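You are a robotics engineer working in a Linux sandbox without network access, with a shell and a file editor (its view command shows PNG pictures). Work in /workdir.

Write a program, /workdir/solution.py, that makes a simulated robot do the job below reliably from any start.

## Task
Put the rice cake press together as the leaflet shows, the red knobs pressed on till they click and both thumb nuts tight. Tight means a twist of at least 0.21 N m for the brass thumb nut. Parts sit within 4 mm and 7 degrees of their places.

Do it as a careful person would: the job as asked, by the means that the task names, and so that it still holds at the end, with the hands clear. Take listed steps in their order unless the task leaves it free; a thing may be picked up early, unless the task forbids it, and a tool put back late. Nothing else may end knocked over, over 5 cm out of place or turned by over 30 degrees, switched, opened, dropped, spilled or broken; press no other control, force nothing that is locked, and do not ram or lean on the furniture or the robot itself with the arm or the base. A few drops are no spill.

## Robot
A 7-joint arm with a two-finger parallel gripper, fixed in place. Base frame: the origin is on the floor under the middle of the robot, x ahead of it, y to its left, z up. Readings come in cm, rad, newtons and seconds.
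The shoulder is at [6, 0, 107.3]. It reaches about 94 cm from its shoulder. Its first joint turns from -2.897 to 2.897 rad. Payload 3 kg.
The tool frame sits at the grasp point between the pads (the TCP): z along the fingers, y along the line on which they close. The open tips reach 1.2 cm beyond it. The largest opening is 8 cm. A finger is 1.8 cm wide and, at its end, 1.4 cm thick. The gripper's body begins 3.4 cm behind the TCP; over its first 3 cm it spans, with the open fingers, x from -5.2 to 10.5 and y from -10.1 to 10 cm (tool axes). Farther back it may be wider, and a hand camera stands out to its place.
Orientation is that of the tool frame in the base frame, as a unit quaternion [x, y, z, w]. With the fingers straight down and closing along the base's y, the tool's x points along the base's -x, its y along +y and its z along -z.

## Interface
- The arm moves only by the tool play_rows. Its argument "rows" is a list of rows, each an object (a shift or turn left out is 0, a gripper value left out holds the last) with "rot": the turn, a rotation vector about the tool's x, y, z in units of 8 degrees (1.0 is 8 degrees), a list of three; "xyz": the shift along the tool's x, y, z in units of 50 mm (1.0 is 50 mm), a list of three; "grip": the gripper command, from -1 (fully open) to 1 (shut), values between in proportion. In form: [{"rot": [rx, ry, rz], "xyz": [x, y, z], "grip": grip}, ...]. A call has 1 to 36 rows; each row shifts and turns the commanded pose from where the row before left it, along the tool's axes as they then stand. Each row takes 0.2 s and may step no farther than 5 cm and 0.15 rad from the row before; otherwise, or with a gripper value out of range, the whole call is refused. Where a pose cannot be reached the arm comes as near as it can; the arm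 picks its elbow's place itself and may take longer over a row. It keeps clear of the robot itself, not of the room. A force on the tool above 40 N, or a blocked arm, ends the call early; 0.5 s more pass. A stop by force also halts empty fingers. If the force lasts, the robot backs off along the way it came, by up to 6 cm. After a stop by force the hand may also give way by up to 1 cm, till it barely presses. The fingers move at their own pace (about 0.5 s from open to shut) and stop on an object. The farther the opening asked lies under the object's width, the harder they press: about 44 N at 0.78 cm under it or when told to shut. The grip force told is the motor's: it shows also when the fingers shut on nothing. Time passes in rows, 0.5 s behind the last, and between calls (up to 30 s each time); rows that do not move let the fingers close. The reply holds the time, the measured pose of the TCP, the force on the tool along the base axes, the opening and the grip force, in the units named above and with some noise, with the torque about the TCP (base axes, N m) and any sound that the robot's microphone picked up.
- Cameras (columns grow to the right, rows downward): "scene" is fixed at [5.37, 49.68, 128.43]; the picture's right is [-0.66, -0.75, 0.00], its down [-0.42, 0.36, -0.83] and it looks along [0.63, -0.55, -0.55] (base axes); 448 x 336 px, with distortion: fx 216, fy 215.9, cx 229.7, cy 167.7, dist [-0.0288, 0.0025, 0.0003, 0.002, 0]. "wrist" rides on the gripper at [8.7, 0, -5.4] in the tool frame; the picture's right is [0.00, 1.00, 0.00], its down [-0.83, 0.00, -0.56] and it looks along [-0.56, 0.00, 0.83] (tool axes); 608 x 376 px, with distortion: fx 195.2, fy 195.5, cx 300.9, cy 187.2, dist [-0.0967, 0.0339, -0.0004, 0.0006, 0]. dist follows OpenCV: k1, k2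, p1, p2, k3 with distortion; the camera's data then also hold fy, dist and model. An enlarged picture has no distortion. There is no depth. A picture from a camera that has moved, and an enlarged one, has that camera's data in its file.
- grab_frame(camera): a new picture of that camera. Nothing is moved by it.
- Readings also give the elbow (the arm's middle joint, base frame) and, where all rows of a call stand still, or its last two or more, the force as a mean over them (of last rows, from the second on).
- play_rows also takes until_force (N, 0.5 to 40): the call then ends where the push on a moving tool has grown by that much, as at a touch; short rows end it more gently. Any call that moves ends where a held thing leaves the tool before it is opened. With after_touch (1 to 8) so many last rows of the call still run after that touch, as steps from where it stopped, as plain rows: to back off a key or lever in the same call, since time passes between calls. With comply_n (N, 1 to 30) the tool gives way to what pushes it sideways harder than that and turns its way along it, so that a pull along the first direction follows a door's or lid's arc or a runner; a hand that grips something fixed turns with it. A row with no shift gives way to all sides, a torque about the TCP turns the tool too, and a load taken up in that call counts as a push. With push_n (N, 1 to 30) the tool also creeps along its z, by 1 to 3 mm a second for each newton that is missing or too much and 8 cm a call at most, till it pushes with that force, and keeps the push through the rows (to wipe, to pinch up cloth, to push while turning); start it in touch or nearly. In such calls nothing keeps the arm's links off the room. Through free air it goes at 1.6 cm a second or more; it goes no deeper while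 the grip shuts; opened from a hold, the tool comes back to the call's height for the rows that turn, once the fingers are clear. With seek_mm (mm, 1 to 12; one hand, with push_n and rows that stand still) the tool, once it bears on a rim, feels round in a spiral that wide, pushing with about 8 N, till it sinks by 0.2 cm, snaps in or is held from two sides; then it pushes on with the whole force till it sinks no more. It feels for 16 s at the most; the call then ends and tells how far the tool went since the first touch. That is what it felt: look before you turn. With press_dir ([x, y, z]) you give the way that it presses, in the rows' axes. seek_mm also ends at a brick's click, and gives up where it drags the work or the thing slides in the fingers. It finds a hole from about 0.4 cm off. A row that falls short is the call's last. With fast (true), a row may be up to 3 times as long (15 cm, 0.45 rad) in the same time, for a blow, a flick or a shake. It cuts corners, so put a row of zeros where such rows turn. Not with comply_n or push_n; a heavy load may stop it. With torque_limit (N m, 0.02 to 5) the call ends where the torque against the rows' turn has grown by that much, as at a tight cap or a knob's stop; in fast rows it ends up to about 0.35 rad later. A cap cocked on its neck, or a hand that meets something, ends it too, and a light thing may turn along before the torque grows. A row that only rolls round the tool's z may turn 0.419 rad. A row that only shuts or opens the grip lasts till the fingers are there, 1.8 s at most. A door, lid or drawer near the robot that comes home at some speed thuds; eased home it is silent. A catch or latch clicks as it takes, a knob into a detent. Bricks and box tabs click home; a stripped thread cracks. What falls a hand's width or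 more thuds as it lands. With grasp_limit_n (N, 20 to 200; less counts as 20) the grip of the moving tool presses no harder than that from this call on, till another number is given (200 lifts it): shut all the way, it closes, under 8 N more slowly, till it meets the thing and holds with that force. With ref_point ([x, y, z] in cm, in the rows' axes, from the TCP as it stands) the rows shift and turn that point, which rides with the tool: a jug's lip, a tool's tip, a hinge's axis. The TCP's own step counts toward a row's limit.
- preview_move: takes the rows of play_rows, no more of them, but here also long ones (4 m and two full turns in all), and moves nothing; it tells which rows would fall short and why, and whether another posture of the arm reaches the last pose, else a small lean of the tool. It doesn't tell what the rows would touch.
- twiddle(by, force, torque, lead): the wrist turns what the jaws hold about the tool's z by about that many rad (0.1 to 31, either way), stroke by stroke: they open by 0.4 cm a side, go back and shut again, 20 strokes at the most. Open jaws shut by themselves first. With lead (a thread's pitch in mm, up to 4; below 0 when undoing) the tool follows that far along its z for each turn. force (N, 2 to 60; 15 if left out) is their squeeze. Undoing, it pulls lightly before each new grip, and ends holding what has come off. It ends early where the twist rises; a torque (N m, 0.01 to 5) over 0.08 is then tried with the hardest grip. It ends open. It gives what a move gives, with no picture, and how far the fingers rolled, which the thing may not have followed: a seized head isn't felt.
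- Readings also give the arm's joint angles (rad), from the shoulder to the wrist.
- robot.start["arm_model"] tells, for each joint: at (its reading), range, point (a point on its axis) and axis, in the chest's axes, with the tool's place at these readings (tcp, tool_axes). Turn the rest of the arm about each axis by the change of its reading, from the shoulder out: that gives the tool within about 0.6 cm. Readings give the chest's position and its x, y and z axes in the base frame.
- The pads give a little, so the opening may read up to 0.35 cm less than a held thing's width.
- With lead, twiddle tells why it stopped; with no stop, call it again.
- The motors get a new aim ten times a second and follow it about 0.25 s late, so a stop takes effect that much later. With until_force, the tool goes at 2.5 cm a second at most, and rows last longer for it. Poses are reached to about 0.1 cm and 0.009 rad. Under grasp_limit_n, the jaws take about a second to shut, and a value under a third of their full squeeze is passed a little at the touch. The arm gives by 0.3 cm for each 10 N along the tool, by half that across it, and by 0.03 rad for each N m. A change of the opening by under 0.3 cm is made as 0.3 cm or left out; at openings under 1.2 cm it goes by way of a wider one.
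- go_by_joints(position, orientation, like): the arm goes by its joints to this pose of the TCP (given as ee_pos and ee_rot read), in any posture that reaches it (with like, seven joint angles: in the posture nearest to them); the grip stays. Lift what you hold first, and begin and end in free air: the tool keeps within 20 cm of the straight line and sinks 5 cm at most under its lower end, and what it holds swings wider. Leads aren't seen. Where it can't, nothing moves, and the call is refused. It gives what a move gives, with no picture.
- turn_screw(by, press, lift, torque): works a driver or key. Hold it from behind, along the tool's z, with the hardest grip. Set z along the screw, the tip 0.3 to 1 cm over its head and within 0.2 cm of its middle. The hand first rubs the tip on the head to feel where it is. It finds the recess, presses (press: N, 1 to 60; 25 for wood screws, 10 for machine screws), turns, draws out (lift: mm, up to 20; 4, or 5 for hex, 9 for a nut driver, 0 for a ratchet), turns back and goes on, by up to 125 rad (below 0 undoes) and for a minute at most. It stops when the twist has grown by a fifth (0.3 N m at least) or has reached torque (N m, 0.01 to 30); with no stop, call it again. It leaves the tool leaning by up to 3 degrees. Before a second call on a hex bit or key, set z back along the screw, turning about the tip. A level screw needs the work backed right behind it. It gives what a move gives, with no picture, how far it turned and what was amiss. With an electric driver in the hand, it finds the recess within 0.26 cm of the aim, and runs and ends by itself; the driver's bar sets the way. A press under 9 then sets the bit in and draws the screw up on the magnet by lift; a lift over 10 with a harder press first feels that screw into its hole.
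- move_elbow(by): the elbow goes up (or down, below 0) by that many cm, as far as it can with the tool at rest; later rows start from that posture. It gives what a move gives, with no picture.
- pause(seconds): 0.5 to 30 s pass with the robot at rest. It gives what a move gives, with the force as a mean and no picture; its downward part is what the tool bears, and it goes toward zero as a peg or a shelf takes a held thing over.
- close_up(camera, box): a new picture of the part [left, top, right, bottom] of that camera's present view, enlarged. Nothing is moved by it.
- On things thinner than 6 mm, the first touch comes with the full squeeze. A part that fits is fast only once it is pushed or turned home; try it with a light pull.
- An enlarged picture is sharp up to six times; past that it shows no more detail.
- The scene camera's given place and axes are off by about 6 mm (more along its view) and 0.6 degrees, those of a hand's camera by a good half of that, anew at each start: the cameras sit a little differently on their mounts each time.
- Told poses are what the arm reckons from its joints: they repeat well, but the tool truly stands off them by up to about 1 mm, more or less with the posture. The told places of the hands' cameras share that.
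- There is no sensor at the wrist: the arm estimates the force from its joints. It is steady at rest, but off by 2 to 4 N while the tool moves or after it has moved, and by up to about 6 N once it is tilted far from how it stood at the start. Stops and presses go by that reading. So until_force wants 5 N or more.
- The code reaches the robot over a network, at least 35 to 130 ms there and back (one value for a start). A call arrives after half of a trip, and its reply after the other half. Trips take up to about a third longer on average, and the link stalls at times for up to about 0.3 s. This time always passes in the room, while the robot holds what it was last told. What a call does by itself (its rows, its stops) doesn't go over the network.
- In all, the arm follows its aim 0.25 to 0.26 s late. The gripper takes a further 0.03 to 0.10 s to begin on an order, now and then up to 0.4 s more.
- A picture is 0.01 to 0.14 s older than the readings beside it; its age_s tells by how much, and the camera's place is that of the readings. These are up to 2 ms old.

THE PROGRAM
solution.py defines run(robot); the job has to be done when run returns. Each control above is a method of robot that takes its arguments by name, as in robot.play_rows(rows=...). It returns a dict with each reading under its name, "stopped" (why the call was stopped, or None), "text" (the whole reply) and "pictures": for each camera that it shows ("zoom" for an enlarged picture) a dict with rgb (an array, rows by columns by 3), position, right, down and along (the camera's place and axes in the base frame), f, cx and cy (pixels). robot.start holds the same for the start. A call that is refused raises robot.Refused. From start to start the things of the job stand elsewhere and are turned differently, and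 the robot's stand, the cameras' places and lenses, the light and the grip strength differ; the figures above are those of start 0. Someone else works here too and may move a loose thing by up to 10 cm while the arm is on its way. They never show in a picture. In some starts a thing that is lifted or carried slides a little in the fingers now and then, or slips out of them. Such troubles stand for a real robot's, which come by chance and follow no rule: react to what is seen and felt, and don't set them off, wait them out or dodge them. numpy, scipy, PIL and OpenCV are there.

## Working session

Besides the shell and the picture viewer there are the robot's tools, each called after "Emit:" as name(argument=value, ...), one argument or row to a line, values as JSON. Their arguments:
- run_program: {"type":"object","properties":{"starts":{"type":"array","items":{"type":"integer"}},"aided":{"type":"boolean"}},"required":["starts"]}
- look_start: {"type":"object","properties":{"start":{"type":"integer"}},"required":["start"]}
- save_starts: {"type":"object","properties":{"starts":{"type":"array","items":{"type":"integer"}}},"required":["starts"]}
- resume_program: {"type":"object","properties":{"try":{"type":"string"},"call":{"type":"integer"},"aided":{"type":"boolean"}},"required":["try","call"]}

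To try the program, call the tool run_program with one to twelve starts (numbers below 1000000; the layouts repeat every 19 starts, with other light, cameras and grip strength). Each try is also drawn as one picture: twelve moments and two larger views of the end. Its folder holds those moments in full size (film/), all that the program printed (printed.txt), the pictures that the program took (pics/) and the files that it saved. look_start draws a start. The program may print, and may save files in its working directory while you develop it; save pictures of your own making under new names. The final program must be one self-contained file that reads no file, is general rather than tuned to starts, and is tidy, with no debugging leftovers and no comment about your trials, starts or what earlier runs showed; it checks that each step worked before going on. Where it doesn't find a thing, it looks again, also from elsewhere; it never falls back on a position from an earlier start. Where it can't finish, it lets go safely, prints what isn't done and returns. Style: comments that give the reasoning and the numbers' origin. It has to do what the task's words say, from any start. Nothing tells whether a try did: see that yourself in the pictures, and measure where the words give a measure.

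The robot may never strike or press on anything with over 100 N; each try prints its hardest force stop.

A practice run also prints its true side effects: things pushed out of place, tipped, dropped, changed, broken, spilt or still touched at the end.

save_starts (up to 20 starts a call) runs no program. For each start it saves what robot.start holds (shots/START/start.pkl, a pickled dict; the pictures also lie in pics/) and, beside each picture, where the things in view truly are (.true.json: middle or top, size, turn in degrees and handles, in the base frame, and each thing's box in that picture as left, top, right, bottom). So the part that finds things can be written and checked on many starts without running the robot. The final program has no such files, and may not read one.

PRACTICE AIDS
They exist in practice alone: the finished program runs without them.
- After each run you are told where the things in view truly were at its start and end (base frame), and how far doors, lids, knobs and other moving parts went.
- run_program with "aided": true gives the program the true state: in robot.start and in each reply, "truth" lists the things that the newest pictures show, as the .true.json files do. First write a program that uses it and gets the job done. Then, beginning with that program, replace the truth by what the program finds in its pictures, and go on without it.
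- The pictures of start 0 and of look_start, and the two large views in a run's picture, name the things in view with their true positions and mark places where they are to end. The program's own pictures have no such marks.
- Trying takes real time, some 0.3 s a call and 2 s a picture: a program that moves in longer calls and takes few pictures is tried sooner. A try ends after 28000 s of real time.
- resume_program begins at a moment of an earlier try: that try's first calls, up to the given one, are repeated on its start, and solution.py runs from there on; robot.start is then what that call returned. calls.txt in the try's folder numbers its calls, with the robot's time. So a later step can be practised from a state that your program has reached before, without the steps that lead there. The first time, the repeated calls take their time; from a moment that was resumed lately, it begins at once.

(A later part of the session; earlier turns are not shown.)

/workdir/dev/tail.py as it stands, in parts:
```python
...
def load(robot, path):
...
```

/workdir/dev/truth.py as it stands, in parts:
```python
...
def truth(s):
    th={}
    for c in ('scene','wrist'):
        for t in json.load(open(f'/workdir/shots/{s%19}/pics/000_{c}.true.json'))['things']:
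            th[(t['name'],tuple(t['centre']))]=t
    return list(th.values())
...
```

```bash
cd /workdir; cat src/80_job.py
```

```text
# ---------------------------------------------------------------- handling parts

class Hands:
    """Takes parts up and sets them down."""

    def __init__(self, arm, eye, scout):
        self.arm, self.eye, self.scout, self.room = arm, eye, scout, arm.room
        self.sight = None                   # where in the tool frame the camera last saw the load

    def take(self, thing, choose):
        """Looks at a loose part and picks it up by the grasp that `choose` gives for what is seen."""
        arm, kind = self.arm, thing.kind
        planned, before = choose(), thing.pose.place
        self.scout.locate(thing, planned)
        grasp = choose()
        if grasp is None:
            # Where there was only just room, a millimetre of the closer look decides it the other way.
            if flat_distance(thing.pose.place, before) > 0.3:
                raise Trouble(f"the hand has no room at the {kind}")
            grasp = planned.shifted(thing.pose.place - before)
        log("grasp", kind, round(twist(grasp)), round(grasp.tilt), round(span(grasp), 1))  #dbg
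        thing.pose = standing(thing.pose.place, grasp.yaw)      # it looks the same from there
        self.close_on(thing, grasp)
        arm.rise(4.0 if kind == "tube" else 1.5)                # off its peg, or off the table

    def close_on(self, thing, grasp):
        """Comes down on a part and grips it."""
        arm, kind = self.arm, thing.kind
        # With the tips just over the part, a last look tells whether it is still there.
        tips = grasp.place[2] - tips_under(grasp.tilt) - thing.pose.place[2]
        width, opening = width_of(kind, tips), gape(kind)
        if kind in SLABS:                   # each finger halves the gap to the next bar
            opening = width + np.clip(self.room.without([thing]).gaps([grasp], finger_boxes(width), arm=False)[0], 0.25, 0.8)
        arm.travel(grasp.shifted((height_of(kind) - tips + 0.5) * UP), rest=2, opening=opening)
        ways = (1,) if kind in SLABS else (0, 1)                # a bar's ends are out of the picture
        shifts = shifts_in(thing.pose.axis(0) * (0 in ways), thing.pose.axis(1), 0.5, 0.05)
        pose, support = fit([self.eye.between()], kind, thing.pose, ways, shifts)
        log("last look", (thing.pose.inv() * pose).place, round(support, 2))  #dbg
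        if support < 0.3 or flat_distance(pose.place, thing.pose.place) > 0.3:
            raise Trouble(f"the {kind} has moved")
        arm.settle(Pose(at_height(grasp.place, arm.pose.place[2]), grasp.turn), within=0.08)
        if arm.lower(grasp.place[2], 0.3, 8.0) > 0.25:
            raise Trouble(f"the fingers met something on the way to the {kind}")
        arm.settle(grasp, within=0.06)
        arm.grip(0.0)
        log("gripped", kind, arm.opening, arm.reply["finger_force"])  #dbg
        if not -0.4 < arm.opening - width < 0.3:
            raise Trouble(f"the fingers did not close on the {kind}")
        # The pads have centred the part and turned it parallel to themselves.
        hold = arm.pose.inv() * thing.pose
        arm.load, arm.width = thing, width
        arm.hold = Pose(hold.place * [1, 0, 1], Rotation.from_rotvec(hold.turn.as_rotvec() * Y))
        self.sight = self.see_load(arm.hold)

    def see_load(self, hold):
        """The pose in the tool frame at which the camera sees the part in the fingers."""
        view = self.eye.between()
        expected = view.tool * hold
        pose, support = fit_upright(view, self.arm.load.kind, expected, -1.3, 0.6)
        change = expected.inv() * pose  #dbg
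        log("hold", self.arm.load.kind, change.place, change.turn.as_rotvec(degrees=True)[1].round(1), round(support, 2), self.arm.opening, "SLID" * int(abs(change.place[2]) > 0.2))  #dbg
        return view.tool.inv() * pose if support > 0.3 else hold

    def check_hold(self):
        """Sees how the part has slid or pivoted in the fingers since the last look, and allows for it."""
        sight = self.see_load(self.sight)
        change = self.sight.inv() * sight
        self.arm.hold, self.sight = self.arm.hold * Pose(change.place * [1, 0, 1], change.turn), sight

    def set_aside(self, later):
        """Stands the part in the hand on a free spot, where the hand also has room in the room `later`."""
        arm, thing = self.arm, self.arm.load
        room, kind = self.room.without([thing]), thing.kind
        self.check_hold()
        others = cKDTree(np.vstack([room.points(), later.points()])[:, :2])
        spots = [self.scout.bench.apply([x, y, 0.0]) for x in range(-51, 52, 3) for y in range(-18, 28, 3)]
        spots = [spot for spot in spots if 40 < flat_distance(spot, SHOULDER) < 75 and depth_in(room.table, spot) > 6
                 and others.query(spot[:2])[0] > 5.5 and room.leaflet_gap(spot) > 8]
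        spots.sort(key=lambda spot: flat_distance(spot, arm.pose.place) - 6 * min(others.query(spot[:2])[0], 12.0))
        for spot in [thing.pose] if kind in SLABS else map(standing, spots):    # a bar goes back where it lay
            tool, mark = best_pose(room, kind, spot, arm.hold, twist(arm.pose))
            if mark > 0 and (kind in SLABS or all(best_pose(r, kind, spot, hold_for(kind, 0))[1] > 1 for r in (room, later))):
                break
        else:
            raise Trouble("there is no free spot on the table")
        arm.travel(tool.shifted(1.0 * UP))
        left = arm.lower(tool.place[2] - 0.1)
        log("aside", kind, spot.place, round(left, 2))  #dbg
        self.let_go()
        thing.pose = standing(at_height(thing.pose.place, TABLE), tool.yaw)
        self.withdraw(kind)

    def let_go(self):
        thing, self.arm.load = self.arm.load, None
        thing.pose = self.arm.pose * self.arm.hold
        self.arm.grip(gape(thing.kind))

    def withdraw(self, kind):
        self.arm.rise(max(height_of(kind) - TIPS[kind] + 0.8, 2.0), 0.6)


# ---------------------------------------------------------------- the job

# what a round part goes onto, and the height of that thing's foot over the table
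TARGETS = {"ring": ("cup", 1.3), "tamper": ("ring", 1.3), "tube": ("post", 0.0), "knob": ("pin", 1.3),
           "nut": ("post", 0.0)}
SEATED = {"tamper": "stem", "nut": "wheel"}     # parts that look different on their seats
PLAY = {"nut": 0.75, "knob": 0.15}              # how far over its seat a nut meets its thread, a knob its catch
LEAD = 1.25                                 # mm, the pitch of the posts' M8 thread
TIGHT = 0.32                                # N m: the 0.21 asked for and the 0.1 that a reading may be off


class Job:
    def __init__(self, robot):
        self.robot = robot
        self.room = Room()
        self.arm = Arm(robot, self.room)
        self.eye = Eye(robot, self.arm)
        self.scout = Scout(robot, self.arm, self.eye, self.room)
        self.hands = Hands(self.arm, self.eye, self.scout)
        self.due = None                     # the kind of part and the seat that are being worked on

    def seat(self, kind, x):
        return self.scout.base.pose * Pose([x, 0.0, STEPS[kind][2]])

    def room_for(self, kind):
        """The room with the press built up to this kind of part, and without the loose parts."""
        room = self.room.without([thing for thing in self.room.things if thing.kind in STEPS])
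        for other in list(STEPS)[:list(STEPS).index(kind) + 1]:
            room.things += [Thing(other, self.seat(other, x)) for x in STEPS[other][0]]
        return room

    # ------------------------------------------------------------ getting hold of the next part

    def move_aside(self, thing):
        self.hands.take(thing, lambda: any_grasp(self.room, thing, twist(self.arm.pose)))
        self.hands.set_aside(self.room_for(thing.kind))

    def fetch_early(self):
        """Moves the parts that the growing press would shut in, such as between itself and the leaflet."""
        for thing in [thing for kind in ROUND for thing in self.room.loose(kind)]:
            if thing not in self.room.things or flat_distance(thing.pose.place, self.scout.base.pose.place) > 32:
                continue
            later = self.room_for(thing.kind)
            for bold in (False, True):
                if any_grasp(later, thing, bold=bold) is not None:
                    break
                if any_grasp(self.room, thing, bold=bold) is not None:
                    log("EARLY", thing.kind, thing.pose.place)  #dbg
                    self.move_aside(thing)
                    break

    def in_the_way(self, thing):
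        """A loose part that has to go before the hand can get at this one, or None."""
        near = sorted((other for kind in ROUND for other in self.room.loose(kind) if other is not thing),
                      key=lambda other: flat_distance(other.pose.place, thing.pose.place))[:6]
        for count in (1, 2, 3):
            for group in itertools.combinations(near, count):
                if any_grasp(self.room.without(group), thing) is not None:
                    for other in group:
                        if any_grasp(self.room, other) is not None:
                            return other
        return None

    def fetch(self, kind, x):
        """Picks up a part of this kind so that it can go to its seat, if need be by way of a better spot."""
        room, seat = self.room, self.seat(kind, x)
        for _ in range(5):
            things = sorted(room.loose(kind), key=lambda thing: flat_distance(thing.pose.place, SHOULDER))
            if not things:
                raise Trouble(f"no {kind} is to be seen")
            for thing in things:
                if grasp_for_seat(room, thing, seat) is not None:
                    return self.hands.take(thing, lambda: grasp_for_seat(room, thing, seat, twist(self.arm.pose)))
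            movable = itertools.chain((thing for thing in things if kind in ROUND and any_grasp(room, thing) is not None),
                                      filter(None, map(self.in_the_way, things)))
            thing = next(movable, None)
            if thing is None:
                break
            log("ASIDE for", kind, thing.kind, thing.pose.place)  #dbg
            self.move_aside(thing)
        raise Trouble(f"the hand cannot get at any {kind}")

    # ------------------------------------------------------------ fitting it

    def aim(self, kind, x):
        """Measures the seat of the part in the hand and goes over it; returns the part's pose there."""
        arm, scout = self.arm, self.scout
        seat = self.seat(kind, x)
        tool, mark = best_pose(self.room.without([arm.load]), kind, lowest(kind, seat), arm.hold, twist(arm.pose))
        if tool is None:
            raise Trouble(f"the seat of the {kind} is out of reach")
        if kind in SLABS:
            scout.measure_posts(tool.turn)
            seat = self.seat(kind, x)
            seat = standing(seat.place, wrap(seat.yaw, tool.yaw - 90, 180))
        else:
            feature, foot = TARGETS[kind]
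            found = scout.measure(feature, scout.base.pose * Pose([x, 0.0, foot]), tool.turn)
            seat = standing(at_height(found.place, seat.place[2]), tool.yaw)
        log("aim", kind, round(twist(tool)), round(tool.tilt), round(mark, 2))  #dbg
        self.hands.check_hold()
        arm.travel(self.tool_at(seat, STEPS[kind][1][0] + 1.5), rest=2)
        self.hands.check_hold()
        return seat

    def tool_at(self, seat, level):
        """The tool's pose that has its load over a seat, with its foot `level` over the table."""
        return Pose(at_height(seat.place, TABLE + level), seat.turn) * self.arm.hold.inv()

    def slide(self, z):
        """Lowers the part along what it is on until the TCP is at `z`; returns what is left of the way.

        Rubbing can stop the arm too, so it goes on for as long as it gains ground.
        """
        arm = self.arm
        while arm.pose.place[2] - z > 0.12:
            before = arm.pose.place[2]
            arm.lower(z, 0.4 if before - z > 0.7 else 0.1, 10.0)
            if before - arm.pose.place[2] < 0.1:
                break
        return arm.pose.place[2] - z

    def thread(self, seat, level):
        """Gets the part in the hand onto what it meets `level` over the table; returns whether it is on."""
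        arm, kind = self.arm, self.arm.load.kind
        ends = POSTS if kind in SLABS else np.zeros((1, 3))

        def depth():
            return TABLE + level - (arm.pose * arm.hold).apply(ends)[:, 2].max()

        if depth() > 0.25:
            return True
        over = self.tool_at(seat, level + (0.35 if kind in SLABS else 0.2))
        if self.slide(over.place[2]) < 0.3:
            arm.settle(over, arm.hold.apply(ends), 0.06 if kind in SLABS else 0.03 if kind == "ring" else 0.045)
        arm.lower(self.tool_at(seat, level - (0.6 if kind in SLABS else 0.45)).place[2], 0.07)
        if kind in SLABS:
            # An end that catches is not felt, since the bar pivots between the pads; but it is seen.
            self.hands.check_hold()
            for radius in (0.12, 0.2, 0.3):
                log("thread", kind, level, "depth", round(depth(), 2))  #dbg
                if depth() < 0.25:
                    log("STIR", radius)  #dbg
                    arm.stir(radius, 0.4)
                    self.hands.check_hold()
                else:  #dbg
                    break  #dbg
            bar = arm.pose * arm.hold
            if depth() > 0.25 and np.ptp(bar.apply(ends)[:, 2]) > 0.3:
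                arm.move(standing(bar.place, bar.yaw) * arm.hold.inv(), 0.1, rest=1)
        elif depth() < 0.25:
            log("thread", kind, level, "depth", round(depth(), 2))  #dbg
            arm.push(8.0, 3, seek_mm=3.0)
            log("SOUGHT", kind, (seat.inv() * arm.pose * arm.hold).place, (seat.inv() * arm.pose * arm.hold).turn.as_rotvec(degrees=True), round(depth(), 2))  #dbg
        return depth() > 0.25

    def lower_home(self, seat):
        """Takes the part in the hand down its guide and lets go; a nut goes only as far as its thread."""
        arm, thing = self.arm, self.arm.load
        _, meets, home = STEPS[thing.kind]
        if all(self.thread(seat, level) for level in meets):
            # It goes down as far as the hand has room, and slides what is left.
            stops = [self.tool_at(seat, home + z) for z in np.arange(0.0, 4.0, 0.2)]
            stop = stops[int(np.argmax(self.room.without([thing]).gaps(stops, HAND) > 0.35))]
            self.slide(stop.place[2] + PLAY.get(thing.kind, 0.0) + 0.4)
            left = self.slide(stop.place[2] - 0.05)
            log("home", thing.kind, round(stop.place[2] - stops[0].place[2], 2), round(left, 2), arm.reply["force"])  #dbg
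            if thing.kind == "knob":
                self.press()
            elif thing.kind not in SLABS and left > PLAY.get(thing.kind, 0.0) + 0.3:
                arm.push(8.0, 3, seek_mm=2.0)
                log("SOUGHT low", thing.kind, round(arm.pose.place[2] - stop.place[2], 2))  #dbg
        self.hands.let_go()

    def press(self):
        """Presses on the knob, harder step by step, until it clicks."""
        arm = self.arm
        for force in (10.0, 15.0, 20.0, 25.0, 30.0):
            if "snap" not in arm.heard:
                arm.push(force, 8)
                log("press", force, arm.pose.place[2], arm.reply["force"])  #dbg
        arm.push(2.0, 5)
        if "snap" not in arm.heard:         # the push ends at 30 N; the arm stops by itself at 40
            arm.lower(arm.pose.place[2] - 1.3, 0.05, 34.0)
            arm.push(2.0, 5)

    def find_on_guide(self, thing, seat):
        """Looks for a part on its seat and above it, up to where it was let go; returns its pose or None."""
        arm, kind = self.arm, thing.kind
        highest = max(thing.pose.place[2] - seat.place[2], 0.0) + 0.6
        if flat_distance(arm.pose.place, seat.place) > 1.5 or arm.pose.place[2] > thing.pose.place[2] + height_of(kind) + 3.0:
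            over = seat.shifted((highest + height_of(kind) - TIPS[kind]) * UP)
            arm.travel(self.seat_grasp(thing, over), rest=2, opening=gape(kind))
        view, seat = self.eye.between(), standing(seat.place, wrap(seat.yaw, arm.pose.yaw - 90, 180) if kind in SLABS else arm.pose.yaw)
        fits = [fit_upright(view, SEATED.get(kind, kind), seat.shifted(z * UP), -0.4, 0.9) for z in np.arange(0.0, highest, 1.2)]
        pose, support = max(fits, key=lambda found: found[1])
        log("after", kind, (seat.inv() * pose).place, round(support, 2), (seat.inv() * pose).turn.as_rotvec(degrees=True)[1].round(1))  #dbg
        return pose if support > 0.3 else None

    def seat_grasp(self, thing, pose):
        """A grasp on a part that is at this pose on its guide."""
        for tilt in tilts_for(thing.kind):
            tool, mark = best_pose(self.room.without([thing]), thing.kind, pose, hold_for(thing.kind, tilt), twist(self.arm.pose))
            if mark > 0:
                return tool
        raise Trouble(f"the hand has no room at the seat of the {thing.kind}")

    def bring_home(self, thing, seat):
        """Works a part down its guide, with a new grip each time, until it is seen on its seat."""
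        arm, kind = self.arm, thing.kind
        for _ in range(4):
            if arm.load is not None:
                self.lower_home(seat)
            pose = self.find_on_guide(thing, seat)
            if pose is None:
                self.room.things.remove(thing)
                raise Trouble(f"the {kind} is not seen on its seat")
            # The job allows 4 mm; the camera tells a height to 1.5 mm.
            if pose.place[2] - seat.place[2] < 0.22 + PLAY.get(kind, 0.0) and (kind != "knob" or "snap" in arm.heard):
                thing.pose, thing.fitted = seat, True
                return
            log("REGRIP", kind)  #dbg
            thing.pose = pose
            if kind == "tube" and pose.place[2] < lowest(kind, seat).place[2]:
                pose = lowest(kind, seat).shifted(-1.6 * UP)
            self.hands.close_on(thing, self.seat_grasp(thing, standing(pose.place, pose.yaw)))
            arm.rise(0.3, 0.1)
        raise Trouble(f"the {kind} sticks on its way down")

    def twist_of(self, tool):
        """The twist that the nut between the jaws withstands.

        The reading drifts with the joints' angles, so the same turn is made with open jaws first.
        """
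        arm = self.arm
        readings = []
        for opening in (gape("nut"), 0.0):
            arm.move(tool, rest=1)
            arm.grip(opening)
            for turn in (0.06, 0.12, 0.18, 0.24):
                arm.move(tool.nudged(np.append(np.zeros(5), turn)), rest=2)
                readings.append(arm.reply["moment"][2])
        arm.grip(gape("nut"))
        log("twist", readings)  #dbg
        return max(np.subtract(readings[4:], readings[:4]))

    def screw(self, nut):
        """Turns down the nut, which is on its thread, until it is seen on the bar and felt to be tight."""
        arm = self.arm
        for _ in range(8):
            tool = standing(nut.pose.place, arm.pose.yaw) * hold_for("nut", 0).inv()
            if flat_distance(arm.pose.place, tool.place) > 0.5 or arm.pose.place[2] > tool.place[2] + 1.5:
                tool = best_pose(self.room.without([nut]), "nut", nut.pose, hold_for("nut", 0))[0]
                arm.travel(tool.shifted(3.0 * UP), rest=2, opening=gape("nut"))
            pose = self.find_on_guide(nut, nut.pose)
            if pose is None:
                raise Trouble("the nut is not seen on its post")
            height = pose.place[2] - nut.pose.place[2]
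            tool = tool.shifted(max(height, 0.0) * UP)
            arm.settle(tool, within=0.05)
            if height < 0.15 and arm.stalled and self.twist_of(tool) > TIGHT:
                return
            arm.twiddle(by=31.0, force=15.0, torque=0.3, lead=LEAD)
        raise Trouble("the nut does not get tight")

    # ------------------------------------------------------------ the whole of it

    def on_guide(self, kind, pose):
        """Whether a part at this pose is upright over the seat that is to be filled, and low enough to be guided."""
        kind_due, x = self.due
        seat = self.seat(kind_due, x)
        return (kind == kind_due and flat_distance(pose.place, seat.place) < 0.8 and pose.axis(2)[2] > 0.95
                and pose.place[2] < TABLE + STEPS[kind][1][0] - 0.1)

    def recover(self):
        """Gets the hand out and empty, and looks over the table anew."""
        arm, thing = self.arm, self.arm.load
        if thing is None:
            arm.grip(min(arm.opening + 1.0, 8.0))
        elif self.on_guide(thing.kind, arm.pose * arm.hold):    # pulling it back up could jam it
            self.hands.let_go()
        elif not arm.holding():
            self.room.things.remove(thing)
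            arm.load = None
        arm.back_out()
        if arm.load is not None:
            self.hands.set_aside(self.room_for(thing.kind))
        if self.scout.explored:
            self.scout.survey()

    def insist(self, action):
        """Does something, anew after each trouble."""
        for attempt in range(6):
            try:
                if attempt:
                    self.recover()
                return action()
            except Trouble as trouble:
                print(f"{trouble}; trying again")
                log("TROUBLE", trouble, self.arm.pose.place, self.arm.opening)  #dbg
                last = trouble
        raise last

    def fit_part(self, kind, x):
        """Gets a part of this kind onto the seat at `x` along the base."""
        seat = self.seat(kind, x)
        thing = next((thing for thing in self.room.loose(kind) if self.on_guide(kind, thing.pose)), None)
        if thing is None:
            self.fetch_early()
            self.fetch(kind, x)
            thing, seat, self.arm.heard = self.arm.load, self.aim(kind, x), ""
            if not self.thread(seat, STEPS[kind][1][0]):
                raise Trouble(f"the {kind} did not go on")
        self.bring_home(thing, seat)
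        return thing

    def step(self, kind, x):
        self.due = kind, x
        thing = self.insist(lambda: self.fit_part(kind, x))
        if kind == "nut":
            self.insist(lambda: self.screw(thing))
        self.arm.back_out(max(height_of(kind) - TIPS[kind] + 0.8, 2.0))
```

```bash
cd /workdir; cat dev/tail.py dev/build.py dev/lib.py dev/e2.py dev/lg.sh
```

```text
# ================================================================ development only
import pickle, time, os, sys, traceback, json
np.set_printoptions(suppress=True, linewidth=250, precision=2)
DEV = dict(calls=0, t=0.0, n=0, f=None)

def log(*a):
    if DEV['f'] is None: DEV['f'] = open('log.txt', 'w')
    print('%4d %5.0f' % (DEV['calls'], DEV['t']), *a, file=DEV['f'], flush=True)

def log_reply(r):
    DEV['t'] = r['t']
    extra = {k: v for k, v in r.items() if k not in ('stopped', 'text', 't', 'ee_pos', 'ee_rot', 'force', 'moment', 'grip_width', 'finger_force', 'joint angles', 'elbow', "joints allow a turn about the tool's z of", 'chest position', 'chest axes', 'pictures', 'arm_model', 'truth', 'mean force')}
    extra = {k: v for k, v in extra.items() if 'times; it has' not in k and not k.startswith('stopped in') and k != 'stops so far'}
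    if r['stopped'] or extra: log('   !', (r['stopped'] or '')[:70], r['ee_pos'], r['force'], r['grip_width'], extra)

def tilt_of(p): return float(np.degrees(np.arcsin(p.axis(2) @ heading(p.yaw))))

def slim(v):
    w = View.__new__(View); w.__dict__.update(v.__dict__); w.image = np.clip(v.image * 80, 0, 255).astype(np.uint8); return w.__dict__ | dict(camera=(v.camera.place, v.camera.turn.as_quat()), tool=(v.tool.place, v.tool.turn.as_quat()))

def keep(tag, views):
    os.makedirs('views', exist_ok=True)
    pickle.dump([slim(v) for v in views], open('views/%04d_%s.pkl' % (DEV['calls'], tag.replace(' ', '_')), 'wb'))

_fit = fit
def fit(views, kind, pose, free, *a, **k):
    out = _fit(views, kind, pose, free, *a, **k)
    if len(a) < 2:
        os.makedirs('fits', exist_ok=True); v = views[0]
        im = (v.image * np.array([160, 120, 76]) * .85).clip(0, 255).astype(np.uint8)[..., ::-1].copy()
        for p in Trace(v, kind, out[0]).pixels: cv2.circle(im, (int(round(p[0])), int(round(p[1]))), 1, (255, 0, 255), -1)
        name = 'fits/%04d_%s_%s' % (DEV['calls'], sys._getframe(1).f_code.co_name, kind.replace(' ', ''))
        cv2.imwrite(name + '.jpg', im)
        pickle.dump((slim(v), kind, (pose.place, pose.turn.as_quat()), (out[0].place, out[0].turn.as_quat()), out[1]), open(name + '.pkl', 'wb'))
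    return out

class Counted:
    def __init__(s, r): s.r = r; s.start = r.start
    def __getattr__(s, name):
        f = getattr(s.r, name)
        def g(**k):
            DEV['calls'] += 1
            return f(**k)
        return g

def P(p): return None if p is None else (p.place, p.turn.as_quat())
def UN(p): return None if p is None else Pose(p[0], Rotation.from_quat(p[1]))
def save(job, name):
    r = job.room; os.makedirs('state', exist_ok=True)
    pickle.dump(dict(calls=DEV['calls'], things=[{**t.__dict__, 'pose': P(t.pose)} for t in r.things], leaflets=[(P(p), w) for p, w in [r.leaflet] * (r.leaflet is not None)], clutter=r.clutter, table=r.table,
                     mount=P(job.eye.mount), wood=job.eye.wood, lens=job.eye.lens, bench=P(job.scout.bench)), open('state/%s.pkl' % name, 'wb'))
    log('=====', name)

def load(robot, path):
    d = pickle.load(open(path, 'rb')); DEV['calls'] = d['calls']
    robot.start = dict(robot.start, pictures=dict(wrist=d['lens']))
    job = Job(robot); r = job.room
    for t in d['things']:
        th = Thing(t['kind'], None); th.__dict__.update(t); th.pose = UN(t['pose']); r.things.append(th)
    r.leaflet = [(UN(p), w) for p, w in d['leaflets']][0]; r.clutter = d['clutter']; r.table = d['table']
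    job.eye.mount = UN(d['mount']); job.eye.wood = d['wood']; job.scout.bench = UN(d['bench']); job.scout.base = [t for t in r.things if t.kind == 'base'][0]
    job.scout.explored = True; job.scout.surveys = 1
    return job

def run(robot):
    robot = Counted(robot); t0 = time.time()
    names = [(k, i, x) for k in STEPS for i, x in enumerate(STEPS[k][0])]
    try:
        if RESUME:
            job = load(robot, RESUME); first = os.path.basename(RESUME)[:-4]
            names = names[[k.replace(' ', '') + str(i) for k, i, x in names].index(first):]
        else:
            job = Job(robot); job.insist(job.scout.explore)
        for k, i, x in names:
            save(job, k.replace(' ', '') + str(i))
            if UNTIL == k.replace(' ', '') + str(i): break
            job.step(k, x)
        else:
            log('DONE'); job.arm.rise(8.0, 3.0)
    except Exception as e:
        log(traceback.format_exc()); print('FAILED', repr(e))
    log('real', round(time.time() - t0), 'cpu', round(time.process_time()))
import glob, sys, re
args = dict(a.split('=') for a in sys.argv[1:] if '=' in a)
src = ''.join(open(f).read() for f in sorted(glob.glob('/workdir/src/*.py')))
if 'final' in sys.argv:
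    src = ''.join(l for l in src.splitlines(True) if not l.rstrip().endswith('#dbg'))
else:
    src += open('/workdir/dev/tail.py').read() + '\nRESUME = %r\nUNTIL = %r\n' % (args.get('resume') and '/workdir/runs/%s/state/%s.pkl' % tuple(args['resume'].split(':')), args.get('until'))
    if 'exp' in args: src += open('/workdir/dev/%s.py' % args['exp']).read()
open('/workdir/solution.py', 'w').write(src); compile(src, 'solution.py', 'exec')
import glob, pickle, sys, os, json, time
sys.path.insert(0,'/workdir/dev')
from truth import truth
from mont import mont
log=lambda *a: print(*a)
for f in sorted(glob.glob('/workdir/src/*.py')): exec(compile(open(f).read(),f,'exec'),globals())
np.set_printoptions(suppress=True,linewidth=200,precision=3)
S=[0,1,3,4,5,7,8,9,11,14,15,18]
M0=Pose([8.66,0,-5.37],Rotation.from_matrix(np.array([[0,1,0],[-.827,0,-.5622],[-.5622,0,.827]]).T))
def survey(s): return pickle.load(open(f'/workdir/runs/010_start{s}/survey.pkl','rb'))
def frame(s):
    g=[t for t in truth(s) if 'green' in t['name']][0]; c=np.array(g['centre']); y=g['yaw']+90
    if heading(y)@c<0: y+=180
    return c,wrap(y)
def show(img): return (img*np.array([160,120,76])).clip(0,255).astype(np.uint8)[...,::-1].copy()
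def mkview(p,r,mount,wood):
    t=told_pose(p)*M0.inv()
    if r is not None: t=Pose(r['ee_pos'],t.turn)
    return View(p,t*mount,wood,t)
def overlay(v,kind,pose,k=1):
    im=show(v.image); im=cv2.resize(im,None,fx=k,fy=k,interpolation=cv2.INTER_CUBIC); t=Trace(v,kind,pose)
    for p in t.pixels: cv2.circle(im,tuple(np.round((p+.5)*k-.5).astype(int).tolist()),1,(255,0,255),-1)
    return im
def unslim(d):
    v=View.__new__(View); v.__dict__.update(d); v.image=d['image'].astype(np.float32)/80
    v.camera=Pose(d['camera'][0],Rotation.from_quat(d['camera'][1])); v.tool=Pose(d['tool'][0],Rotation.from_quat(d['tool'][1])); return v
def views(run,tag,i=0): return [unslim(d) for d in pickle.load(open(sorted(glob.glob(f'/workdir/runs/{run}/views/*{tag}*.pkl'))[i],'rb'))]
def UN(p): return Pose(p[0],Rotation.from_quat(p[1]))
def state(run,name='plate0'): return pickle.load(open(f'/workdir/runs/{run}/state/{name}.pkl','rb'))
def loadfit(f):
    v,kind,p0,p1,s=pickle.load(open(f,'rb')); return unslim(v),kind,UN(p0),UN(p1),s

def run(robot):
    """drop parts on purpose to collect pictures of them"""
    robot = Counted(robot); job = Job(robot); arm, eye, scout, room = job.arm, job.eye, job.scout, job.room
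    rng = np.random.default_rng(int(abs(robot.start['ee_pos'][0] * 1000 + robot.start['ee_pos'][1] * 100)))
    job.insist(scout.explore); save(job, 'plate0')
    def truths():
        return arm.reply.get('truth', [])
    seen = {}
    part = eye.part
    def part2(box):
        r = robot.close_up(camera="wrist", box=[float(b) for b in box])
        for t in r.get('truth', []): seen[(t['name'], tuple(np.round(t['centre'], 0)))] = t
        return eye.view(r["pictures"]["zoom"])
    eye.part = part2
    scout.surveys = 0; scout.overview(); before = dict(seen)
    order = [k for k in ('tube', 'tube', 'tamper', 'tamper', 'tamper', 'ring', 'ring', 'knob', 'knob', 'knob', 'nut', 'nut')] + [str(rng.choice(['top bar', 'press bar', 'plate']))]
    for kind in order:
        try:
            things = [t for t in room.loose(kind) if any_grasp(room, t, bold=False) is not None]
            if not things: continue
            thing = things[0]
            job.hands.take(thing, lambda: any_grasp(room, thing, twist(arm.pose), bold=False))
            goal = scout.base.pose.place + rng.normal(0, 6, 3)
            goal = Pose(at_height(arm.pose.place + rng.uniform(0.1, 0.8) * (goal - arm.pose.place), 0), hand_down(arm.pose.yaw + rng.uniform(-20, 20), 0))
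            z = rng.uniform(82, 96) + TIPS[kind]
            goal = scout.clear_of_all(Pose(at_height(goal.place, z), hand_down(goal.yaw, rng.uniform(-35, 10) * (kind not in SLABS))))
            arm.travel(goal, rest=1)
            log('DROP', kind, arm.pose.place)
        except Trouble as e:
            log('T', e)
        if arm.load is not None: room.things.remove(arm.load); arm.load = None
        arm.follow(line(arm.pose, arm.pose.shifted(0.5 * UP), 0.25), opening=8.0, rest=3)
        arm.follow(line(arm.pose, within_reach(arm.pose.shifted(8 * UP)), 3))
    seen.clear(); scout.surveys = 0; scout.overview(); after = dict(seen); save(job, 'dropped')
    new = [t for key, t in after.items() if not any(t['name'] == b['name'] and np.linalg.norm(np.subtract(t['centre'], b['centre'])) < 0.3 for b in before.values())]
    pickle.dump((list(before.values()), list(after.values()), new), open('truth.pkl', 'wb'))
    for i, t in enumerate(new):
        log('NEW', i, t['name'], t['centre'], t['yaw'], t['tilt'], t['foot_top_z'])
        if t['centre'][2] < 70: continue
        place = np.array(t['centre']); out = heading(azimuth(place)); side = np.cross(UP, out); views = []
        try:
            for off in (-10 * side - 3 * out, 10 * side - 3 * out, -11 * out + 0 * side):
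                arm.travel(scout.clear_of_all(eye.above(place + off, hand_down(azimuth(place) + 90, -20), 23.0)), rest=2)
                views.append(eye.on(place, 20.0 if 'bar' in t['name'] or 'plate' in t['name'] else 8.0))
            keep('close%02d' % i, views)
        except Trouble as e:
            log('T', e)
#!/bin/bash
d=$(ls -d /workdir/runs/$1* | tail -1)
grep -v -E "travel|seen |settled|^  File|^    .*[~^]|^$" $d/log.txt | cut -c1-${2:-220}
```

```bash
cd /workdir; ls runs/034_start1; cat runs/034_start1/printed.txt | head -20; for s in 1 2 3 4 5 6 8 12 13 14; do echo == $s; grep -E "NEW|DROP|UNW| T " runs/034_start$s/log.txt | cut -c1-170; tail -3 runs/034_start$s/log.txt | cut -c1-200; done | head -150
```

```text
calls.txt
film
film.png
fits
log.txt
pics
printed.txt
solution.py
state
truth.pkl
views
== 1
  42    84 DROP tube [35.82 47.74 98.77]
  54   103 DROP tube [36.31 51.23 94.41]
  66   122 DROP tamper [43.06 34.2  93.87]
  79   142 DROP tamper [57.63 26.54 93.22]
  85   151 T the tamper has moved
  97   170 DROP ring [25.96 51.35 93.47]
 109   186 DROP ring [29.   50.82 91.84]
 121   205 DROP knob [60.44 22.94 92.96]
 132   220 DROP knob [53.24 20.69 84.76]
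 143   234 DROP knob [50.45 15.24 87.11]
 148   245 T a move was stopped: stopped in row 8: the force on the tool passed its limit at 51 N (the readings are from after the stop); the commanded pose is now the me
 161   263 DROP nut [31.97 54.85 93.17]
 172   281 DROP top bar [38.27 37.96 90.98]
 184   297 NEW 0 wooden top bar [38.1, 38.5, 77.1] -59.0 4 [75.4, 78.7]
 190   306 NEW 1 white tamper [43.0, 27.4, 75.1] 142.0 90 [72.5, 77.7]
 196   313 NEW 2 steel mould ring [26.2, 52.4, 75.3] 58.0 90 [72.0, 78.7]
 202   319 NEW 3 white tamper [62.2, 32.4, 76.7] -110.0 0 [73.0, 80.4]
 208   329 NEW 4 steel mould ring [22.9, 55.3, 74.2] 165.0 0 [73.0, 75.4]
 214   336 NEW 5 white tamper [64.5, 10.4, 74.4] -1.0 107 [70.5, 78.2]
 220   346 NEW 6 guide tube [31.4, 49.0, 74.9] -75.0 92 [73.7, 76.2]
 226   354 NEW 7 guide tube [29.5, 39.8, 74.9] -40.0 88 [73.7, 76.1]
 232   360 NEW 8 red knob [89.6, -9.9, 0.9] -71.0 180 [0.0, 1.9]
 232   360 NEW 9 red knob [61.5, 14.6, 74.1] -61.0 90 [72.5, 75.6]
 232   360 travel [59.3  10.35 88.52] 94 -20 floor 88.5 q [ 1.21 -0.16  0.11  2.78 -0.51  0.69 -0.86]
 234   364 travel [54.21 29.69 89.52] 73 -20 floor 88.7 q [ 0.6   0.3  -0.35  2.23 -0.4   0.67 -1.24]
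 236   366 travel [49.02 17.98 88.52] 82 -20 floor 88.5 q [ 0.84  0.37 -0.22  2.05 -0.32  0.88 -0.97]
== 2
  42    84 DROP tube [41.41 48.17 98.84]
  55   102 DROP tube [36.51 58.66 98.1 ]
  61   113 T the tamper has moved
  65   118 T the tamper is not where it was
  76   137 DROP tamper [52.7  22.45 93.42]
  87   155 DROP ring [32.69 46.67 93.94]
  99   170 DROP ring [32.3  49.45 92.31]
 112   197 DROP knob [53.43 25.91 90.75]
 124   218 DROP knob [48.23 30.27 94.11]
 136   234 DROP knob [46.08 17.47 88.55]
 143   245 T the fingers met something on the way to the nut
 150   254 T the fingers met something on the way to the nut
 162   273 DROP press bar [29.97 30.82 94.95]
 170   285 travel [ 49.62  26.73 106.47] 104 -24 floor 106.4 q [ 1.01 -0.04  0.11  2.13 -0.42  1.22 -1.06]
 172   287 travel [ 65.18  11.17 106.47] 124 -24 floor 106.5 q [ 0.78 -0.12 -0.1   2.25 -0.51  1.02 -1.41]
 174   290 ===== dropped
== 3
  42    78 DROP tube [64.63 30.23 93.66]
  54    95 DROP tube [65.3  28.36 98.66]
  67   116 DROP tamper [ 61.87 -21.65  98.23]
  80   135 DROP tamper [ 74.73 -20.4   87.65]
  91   151 DROP tamper [ 55.   -25.03  88.24]
 102   171 DROP ring [62.94 28.79 90.12]
 113   186 DROP ring [52.03 41.1  93.38]
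 117   194 T the knob is not where it was
 130   214 DROP knob [70.54 -0.04 88.11]
 141   231 DROP knob [79.07  4.96 82.8 ]
 153   250 DROP nut [58.   29.04 85.44]
 166   272 DROP nut [75.56 35.72 93.82]
 180   303 DROP press bar [56.49 11.51 93.36]
 192   319 NEW 0 yellow press bar [54.5, 10.6, 73.6] -87.0 0 [73.0, 74.2]
 198   327 NEW 1 white tamper [48.5, -16.0, 74.4] 49.0 107 [71.0, 77.8]
 204   334 NEW 2 steel mould ring [52.5, 42.8, 74.2] 34.0 0 [73.0, 75.4]
 210   343 NEW 3 white tamper [80.5, -35.4, 74.3] -149.0 107 [70.5, 78.2]
 217   356 NEW 4 steel mould ring [62.1, 25.9, 74.9] -34.0 19 [72.8, 77.0]
 223   366 NEW 5 white tamper [54.9, -23.5, 76.7] -172.0 0 [73.0, 80.4]
 229   374 NEW 6 guide tube [58.2, 28.1, 73.7] -103.0 90 [72.7, 74.8]
 235   382 NEW 7 guide tube [60.7, 31.6, 73.7] -127.0 90 [72.7, 74.8]
 241   388 NEW 8 red knob [71.3, 2.4, 75.2] 58.0 0 [74.3, 76.2]
 247   396 NEW 9 red knob [63.9, -17.3, 73.9] -152.0 0 [73.0, 74.9]
 247   396 travel [ 59.79 -20.15  88.3 ] 94 -20 floor 89.8 q [ 0.42  0.29 -0.2   2.18 -0.4   0.78 -1.08]
 249   400 travel [65.51 -0.99 88.3 ] 74 -20 floor 92.8 q [ 0.11  0.39 -0.41  2.12 -0.32  0.69 -1.31]
 251   403 travel [54.98 -8.28 88.3 ] 83 -20 floor 89.8 q [ 0.33  0.47 -0.29  1.94 -0.26  0.88 -1.04]
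== 4
  42    79 DROP tube [39.37 47.69 99.96]
  54    95 DROP tube [ 34.82  55.62 100.2 ]
  66   116 DROP tamper [58.07 22.47 88.14]
  78   133 DROP tamper [60.42 18.9  94.52]
  91   150 DROP tamper [70.26 22.17 91.25]
 103   169 DROP ring [26.16 51.71 89.86]
 114   185 DROP ring [33.64 44.38 90.34]
 126   213 DROP knob [56.69 34.06 95.75]
 137   231 DROP knob [76.69 22.11 95.85]
 149   250 DROP knob [59.23 34.73 92.31]
 160   267 DROP nut [41.84 41.81 89.15]
 173   285 DROP nut [15.02 53.36 93.42]
 186   306 DROP top bar [38.59 38.04 90.8 ]
 198   326 NEW 0 green mould plate [45.1, 29.8, 73.5] -45.0 0 [73.0, 74.0]
 204   333 NEW 1 wooden top bar [39.2, 38.7, 74.8] -58.0 1 [74.0, 75.7]
 210   339 NEW 2 white tamper [56.5, 2.5, 74.4] -54.0 107 [70.8, 78.0]
 216   347 NEW 3 steel mould ring [23.6, 52.8, 74.2] 117.0 0 [73.0, 75.4]
 222   356 NEW 4 white tamper [63.3, 23.9, 76.7] 147.0 0 [73.0, 80.4]
 228   366 NEW 5 steel mould ring [37.6, 49.7, 75.5] -174.0 180 [74.3, 76.7]
 234   373 NEW 6 white tamper [69.1, 14.6, 76.7] -160.0 0 [73.0, 80.4]
 240   382 NEW 7 guide tube [28.3, 56.6, 73.7] -147.0 90 [72.7, 74.8]
 246   391 NEW 8 guide tube [46.2, 53.1, 74.6] -46.0 99 [72.8, 76.4]
 252   400 NEW 9 red knob [55.0, 30.6, 75.4] 120.0 90 [74.0, 76.7]
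 258   408 NEW 10 red knob [48.2, 33.4, 74.1] 167.0 90 [72.7, 75.4]
 258   408 travel [48.51 28.34 89.33] 95 -20 floor 89.3 q [ 1.01  0.1  -0.24  2.42 -0.47  0.76 -1.  ]
 260   410 travel [36.1  44.03 89.33] 73 -20 floor 89.3 q [ 0.93  0.2  -0.27  2.35 -0.5   0.66 -1.18]
 262   412 travel [36.03 31.22 89.33] 82 -20 floor 89.3 q [ 1.17  0.29 -0.12  2.17 -0.39  0.86 -0.91]
== 5
  42    79 DROP tube [ 64.46 -22.58  94.73]
  54    96 DROP tube [ 67.43 -22.84  94.88]
  58   103 UNWIND [-0.06 -0.22 -1.03  2.44 -0.26  0.83 -1.32]
  60   108 UNWOUND [-1.04 -0.17 -0.05  2.14 -0.01  1.18 -1.51] [ 28.98 -44.43 111.99] 86.67254445622842
  67   120 DROP tamper [ 43.31 -36.88  98.09]
  81   140 DROP tamper [ 34.02 -36.09  91.85]
  93   158 DROP tamper [ 38.75 -24.71  88.83]
 106   177 DROP ring [ 65.56 -17.52  94.04]
 118   195 DROP ring [ 58.8  -18.4   87.27]
 130   214 DROP knob [ 42.82 -44.67  93.54]
 143   231 DROP knob [ 42.24 -44.54  92.92]
 155   247 DROP knob [ 24.35 -44.36  89.37]
 166   267 DROP nut [ 62.06 -27.91  87.47]
 173   276 T the fingers met something on the way to the nut
 178   288 T a move was stopped: stopped in row 18: the force on the tool passed its limit at 56 N (the readings are from after the stop); the commanded pose is now the m
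 190   304 NEW 0 yellow press bar [39.2, -22.8, 73.6] -137.0 0 [73.0, 74.2]
 196   313 NEW 1 wooden top bar [37.2, -13.6, 73.6] -129.0 0 [73.0, 74.2]
 202   321 NEW 2 steel mould ring [59.2, -16.8, 74.9] 62.0 18 [72.8, 76.9]
 202   321 UNWIND [-0.89 -1.48  1.54  3.03  1.2   1.36 -1.89]
 204   326 UNWOUND [-0.15 -0.18 -0.    2.14  0.    1.18 -1.31] [ 55.42  -7.66 112.02] 75.36545743332226
 210   333 NEW 3 white tamper [43.9, -15.9, 75.1] 92.0 91 [72.4, 77.7]
 216   340 NEW 4 white tamper [16.7, -20.5, 1.4] 85.0 107 [-2.1, 4.8]
 216   340 NEW 5 steel mould ring [73.7, -12.2, 75.0] 28.0 158 [72.7, 77.4]
 222   347 NEW 6 white tamper [34.1, -27.5, 75.1] -138.0 89 [72.1, 78.1]
 228   355 NEW 7 guide tube [65.5, -33.6, 73.7] -21.0 90 [72.7, 74.8]
 234   365 NEW 8 guide tube [69.3, -17.9, 74.5] 139.0 98 [72.7, 76.2]
 240   371 NEW 9 red knob [35.1, -60.3, 74.1] 137.0 90 [72.7, 75.4]
 240   371 travel [ 30.09 -59.16  89.45] 94 -20 floor 92.5 q [-0.05  0.29 -0.04  2.16 -0.47  0.81 -1.04]
 242   377 travel [ 48.1  -50.47  89.45] 76 -20 floor 89.5 q [-0.74  0.52 -0.41  1.88 -0.21  0.79 -1.4 ]
 244   379 travel [ 35.62 -47.61  89.45] 84 -20 floor 92.4 q [-0.53  0.62 -0.32  1.68 -0.18  0.99 -1.14]
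== 6
  65   125 DROP tube [46.7  55.93 97.61]
  76   140 DROP tube [42.93 66.8  94.03]
  89   163 DROP tamper [54.85 37.14 92.47]
 101   180 DROP tamper [54.2  24.75 93.06]
 114   201 DROP tamper [58.69 40.63 95.52]
 126   217 DROP ring [17.02 55.91 83.48]
 139   233 DROP ring [29.72 56.31 88.56]
 152   254 DROP knob [53.94 40.41 85.48]
 163   270 DROP knob [70.04 33.94 94.81]
 175   290 DROP knob [59.66 39.99 92.04]
 180   300 T a move was stopped: stopped in row 9: the force on the tool passed its limit at 52 N (the readings are from after the stop); the commanded pose is now the me
 192   316 DROP nut [34.62 51.35 93.15]
 204   333 DROP top bar [36.91 32.   82.48]
 216   349 NEW 0 wooden top bar [33.6, 28.3, 73.6] -41.0 180 [73.0, 74.2]
 222   358 NEW 1 steel mould ring [20.0, 57.3, 74.2] 38.0 0 [73.0, 75.4]
 228   365 NEW 2 white tamper [73.9, 15.1, 74.4] 136.0 107 [71.0, 77.8]
 234   377 NEW 3 white tamper [43.5, 34.2, 74.9] -80.0 95 [72.0, 77.8]
 240   383 NEW 4 steel mould ring [29.2, 56.5, 74.2] 20.0 0 [73.0, 75.4]
 246   390 NEW 5 white tamper [75.7, 32.3, 74.4] 14.0 107 [70.9, 77.9]
```

```bash
cd /workdir; grep -B4 -A1 -H "slipped out" runs/033_start*/log.txt | grep -v -E "seen |settled" | cut -c1-210 | head -80
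```

```text
runs/033_start11/log.txt-  55   101    ! stopped in row 1: the held thing left the tool; the commanded pose is  [51.02, 59.97, 86.36] [-1.4, -0.5, -1.1] 1.71 {}
runs/033_start11/log.txt-  58   104 hold plate [0.6  0.   0.75] 0.0 0.0 0.0
runs/033_start11/log.txt-  58   104 shift 0.74 SLID
runs/033_start11/log.txt-  58   104 travel [44.99 46.51 74.68] -87 floor 91.2
runs/033_start11/log.txt:  59   108 TROUBLE the plate slipped out [44.94 46.63 74.69] 0.0
runs/033_start11/log.txt-  61   111 travel [  6.12  69.5  106.08] 53 floor 76.7
--
runs/033_start2/log.txt- 135   267 gripped ring 4.64 37.0
runs/033_start2/log.txt- 136   267 hold ring [ 0.23 -0.   -0.03] -0.8 0.92 4.64
runs/033_start2/log.txt- 137   268 travel [42.22 36.94 81.89] 110 floor 93.4
runs/033_start2/log.txt- 138   270    ! stopped in row 5: the held thing left the tool; the commanded pose is  [17.72, 55.71, 90.23] [1.3, -1.6, 0.6] 0.0 {}
runs/033_start2/log.txt: 138   270 TROUBLE the ring slipped out [17.72 55.71 90.23] 0.0
runs/033_start2/log.txt- 140   273 travel [  3.27  67.91 106.45] 43 floor 92.2
--
runs/033_start4/log.txt-  77   139 gripped ring 4.71 33.4
runs/033_start4/log.txt-  78   139 hold ring [ 0.15 -0.03 -0.08] -0.7 0.78 4.71
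runs/033_start4/log.txt-  79   140 travel [45.73 51.57 87.98] 35 floor 93.4
runs/033_start4/log.txt-  80   141    ! stopped in row 4: the held thing left the tool; the commanded pose is  [13.0, 58.67, 85.38] [-0.6, 1.0, 1.1] 0.0 {}
runs/033_start4/log.txt:  80   141 TROUBLE the ring slipped out [13.   58.67 85.38] 0.0
runs/033_start4/log.txt-  82   144 travel [  9.96  63.66 106.83] 47 floor 87.4
--
runs/033_start4/log.txt- 164   284 gripped tamper 1.68 33.2
runs/033_start4/log.txt- 165   284 hold tamper [ 0.02 -0.04 -0.04] 1.5 0.76 1.68
runs/033_start4/log.txt- 166   285 travel [47.03 49.45 84.52] -47 floor 89.8
runs/033_start4/log.txt- 167   286    ! stopped in row 5: the held thing left the tool; the commanded pose is  [49.65, 12.73, 89.67] [-1.2, -0.1, -0.7] 0.0 {}
runs/033_start4/log.txt: 167   286 TROUBLE the tamper slipped out [49.65 12.73 89.67] 0.0
runs/033_start4/log.txt- 169   289 travel [ 71.08  19.66 106.83] 117 floor 91.7
--
runs/033_start5/log.txt- 101   168 gripped ring 4.73 24.9
runs/033_start5/log.txt- 102   168 hold ring [ 0.19 -0.01 -0.08] -1.5 0.93 4.73
runs/033_start5/log.txt- 103   169 travel [ 46.36 -40.44  93.17] -90 floor 93.3
runs/033_start5/log.txt- 104   172    ! stopped in row 12: the held thing left the tool; the commanded pose is [74.38, 6.83, 93.33] [-0.4, -0.2, -0.7] 0.0 {'heard': 'thud'}
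runs/033_start5/log.txt: 104   172 TROUBLE the ring slipped out [74.38  6.83 93.33] 0.0
runs/033_start5/log.txt- 106   175 travel [ 72.47   8.96 106.93] 37 floor 95.4
--
runs/033_start5/log.txt- 122   210 gripped ring 4.69 25.1
runs/033_start5/log.txt- 123   210 hold ring [ 0.22 -0.   -0.09] -1.7 0.84 4.69
runs/033_start5/log.txt- 124   211 travel [ 51.58 -27.44  82.22] 118 floor 93.4
runs/033_start5/log.txt- 125   214    ! stopped in row 13: the held thing left the tool; the commanded pose is [68.75, -7.48, 93.42] [-1.7, 0.1, 0.8] 0.0 {'heard': 'thud'}
runs/033_start5/log.txt: 125   214 TROUBLE the ring slipped out [68.75 -7.48 93.42] 0.0
runs/033_start5/log.txt- 127   217 travel [ 72.85   6.97 106.93] 39 floor 95.4
--
runs/033_start5/log.txt- 190   327 gripped tamper 1.67 25.1
runs/033_start5/log.txt- 191   327 hold tamper [-0.11 -0.   -0.01] 1.4 0.78 1.67
runs/033_start5/log.txt- 192   328 travel [ 61.52 -32.36  84.62] -57 floor 89.8
runs/033_start5/log.txt- 193   331    ! stopped in row 12: the held thing left the tool; the commanded pose is [32.22, -37.27, 89.68] [0.2, -1.3, -0.1] 0.0 {'heard': 'thud'}
runs/033_start5/log.txt: 193   331 TROUBLE the tamper slipped out [ 32.22 -37.27  89.68] 0.0
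runs/033_start5/log.txt- 195   334 travel [ 26.1  -51.99 106.93] 113 floor 91.7
--
runs/033_start6/log.txt- 330   543 hold press bar [ 0.24 -0.01  0.76] 0.1 0.26 3.15
runs/033_start6/log.txt- 330   543 shift 0.63 SLID
runs/033_start6/log.txt- 330   543 travel [41.36 31.6  74.69] -84 floor 91.2
runs/033_start6/log.txt- 331   546    ! stopped in row 15: the force on the tool passed its limit at 40 N (the [41.28, 32.51, 82.14] [1.0, 1.9, 1.2] 0.0 {'stops so far': '1, the hardest at 40 N'}
runs/033_start6/log.txt: 331   546 TROUBLE the press bar slipped out [41.28 32.51 82.14] 0.0
runs/033_start6/log.txt- 332   548    !  [41.34, 32.41, 82.12] [2.4, 1.4, 1.4] 1.01 {'stops so far': '1, the hardest at 40 N'}
--
runs/033_start9/log.txt- 395   668 hold press bar [ 0.65  0.02 -0.71] 2.3 0.24 3.16
runs/033_start9/log.txt- 395   668 shift 0.66 SLID
runs/033_start9/log.txt- 395   668 travel [42.26 39.07 76.17] -87 floor 92.7
runs/033_start9/log.txt- 396   671    ! stopped in row 10: the held thing left the tool; the commanded pose is [42.05, 39.35, 92.87] [-1.2, -1.1, -0.8] 0.0 {'heard': 'thud', 'stops so far': '1, the hardest at 4
runs/033_start9/log.txt: 396   671 TROUBLE the press bar slipped out [42.05 39.35 92.87] 0.0
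runs/033_start9/log.txt- 397   673    !  [42.05, 39.36, 92.89] [-1.2, -0.4, -1.2] 1.0 {'stops so far': '1, the hardest at 40 N'}
```

```bash
cd /workdir; python3 - <<'E'
import pickle,glob,numpy as np,collections
rows=collections.defaultdict(list)
for f in sorted(glob.glob('runs/034_start*/truth.pkl')):
    b,a,n=pickle.load(open(f,'rb'))
    for t in n: rows[t['name']].append((t['tilt'],round(t['centre'][2]-73,1)))
    print(f,len(b),len(a),len(n))
for k,v in rows.items(): print(k,sorted(v))
print(n[0])
E
```

```text
runs/034_start1/truth.pkl 16 16 10
runs/034_start12/truth.pkl 16 16 10
runs/034_start13/truth.pkl 16 16 11
runs/034_start14/truth.pkl 16 16 10
runs/034_start2/truth.pkl 16 0 0
runs/034_start3/truth.pkl 16 16 10
runs/034_start4/truth.pkl 16 16 11
runs/034_start5/truth.pkl 16 16 10
runs/034_start6/truth.pkl 16 16 10
runs/034_start8/truth.pkl 16 16 9
wooden top bar [(0, 0.6), (1, 1.8), (4, 4.1), (5, 3.0), (98, 2.0), (180, 0.6)]
white tamper [(0, 3.7), (0, 3.7), (0, 3.7), (0, 3.7), (0, 3.7), (0, 3.7), (0, 3.7), (0, 3.7), (0, 3.7), (0, 3.7), (87, 2.2), (88, 2.2), (89, 2.1), (90, 2.1), (91, 2.1), (95, 1.9), (95, 1.9), (107, -71.6), (107, -71.6), (107, 1.3), (107, 1.4), (107, 1.4), (107, 1.4), (107, 1.4), (107, 1.4), (107, 1.4), (107, 1.4), (110, 1.3)]
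steel mould ring [(0, 1.2), (0, 1.2), (0, 1.2), (0, 1.2), (0, 1.2), (0, 1.2), (0, 1.2), (0, 1.2), (0, 2.5), (15, 1.8), (18, 1.9), (19, 1.9), (90, 2.3), (90, 2.4), (158, 2.0), (163, 1.9), (180, 1.2), (180, 2.5)]
guide tube [(83, 1.4), (88, 1.9), (90, 0.7), (90, 0.7), (90, 0.7), (90, 0.7), (90, 0.7), (90, 0.7), (90, 0.7), (90, 0.7), (90, 0.7), (90, 1.7), (90, 1.7), (92, 1.9), (98, 1.5), (99, 1.5), (99, 1.6)]
red knob [(0, 0.9), (0, 0.9), (0, 0.9), (0, 0.9), (0, 0.9), (0, 2.2), (0, 2.2), (0, 2.2), (90, -67.3), (90, 1.1), (90, 1.1), (90, 1.1), (90, 1.1), (90, 2.4), (90, 2.4), (180, -72.1)]
green mould plate [(0, 0.5), (0, 0.5), (0, 0.5)]
yellow press bar [(0, 0.6), (0, 0.6), (0, 1.6)]
{'name': 'green mould plate', 'centre': [41.3, 42.2, 73.5], 'size': [33.6, 6.0, 1.0], 'yaw': 134.0, 'tilt': 0, 'foot_top_z': [73.0, 74.0]}
```

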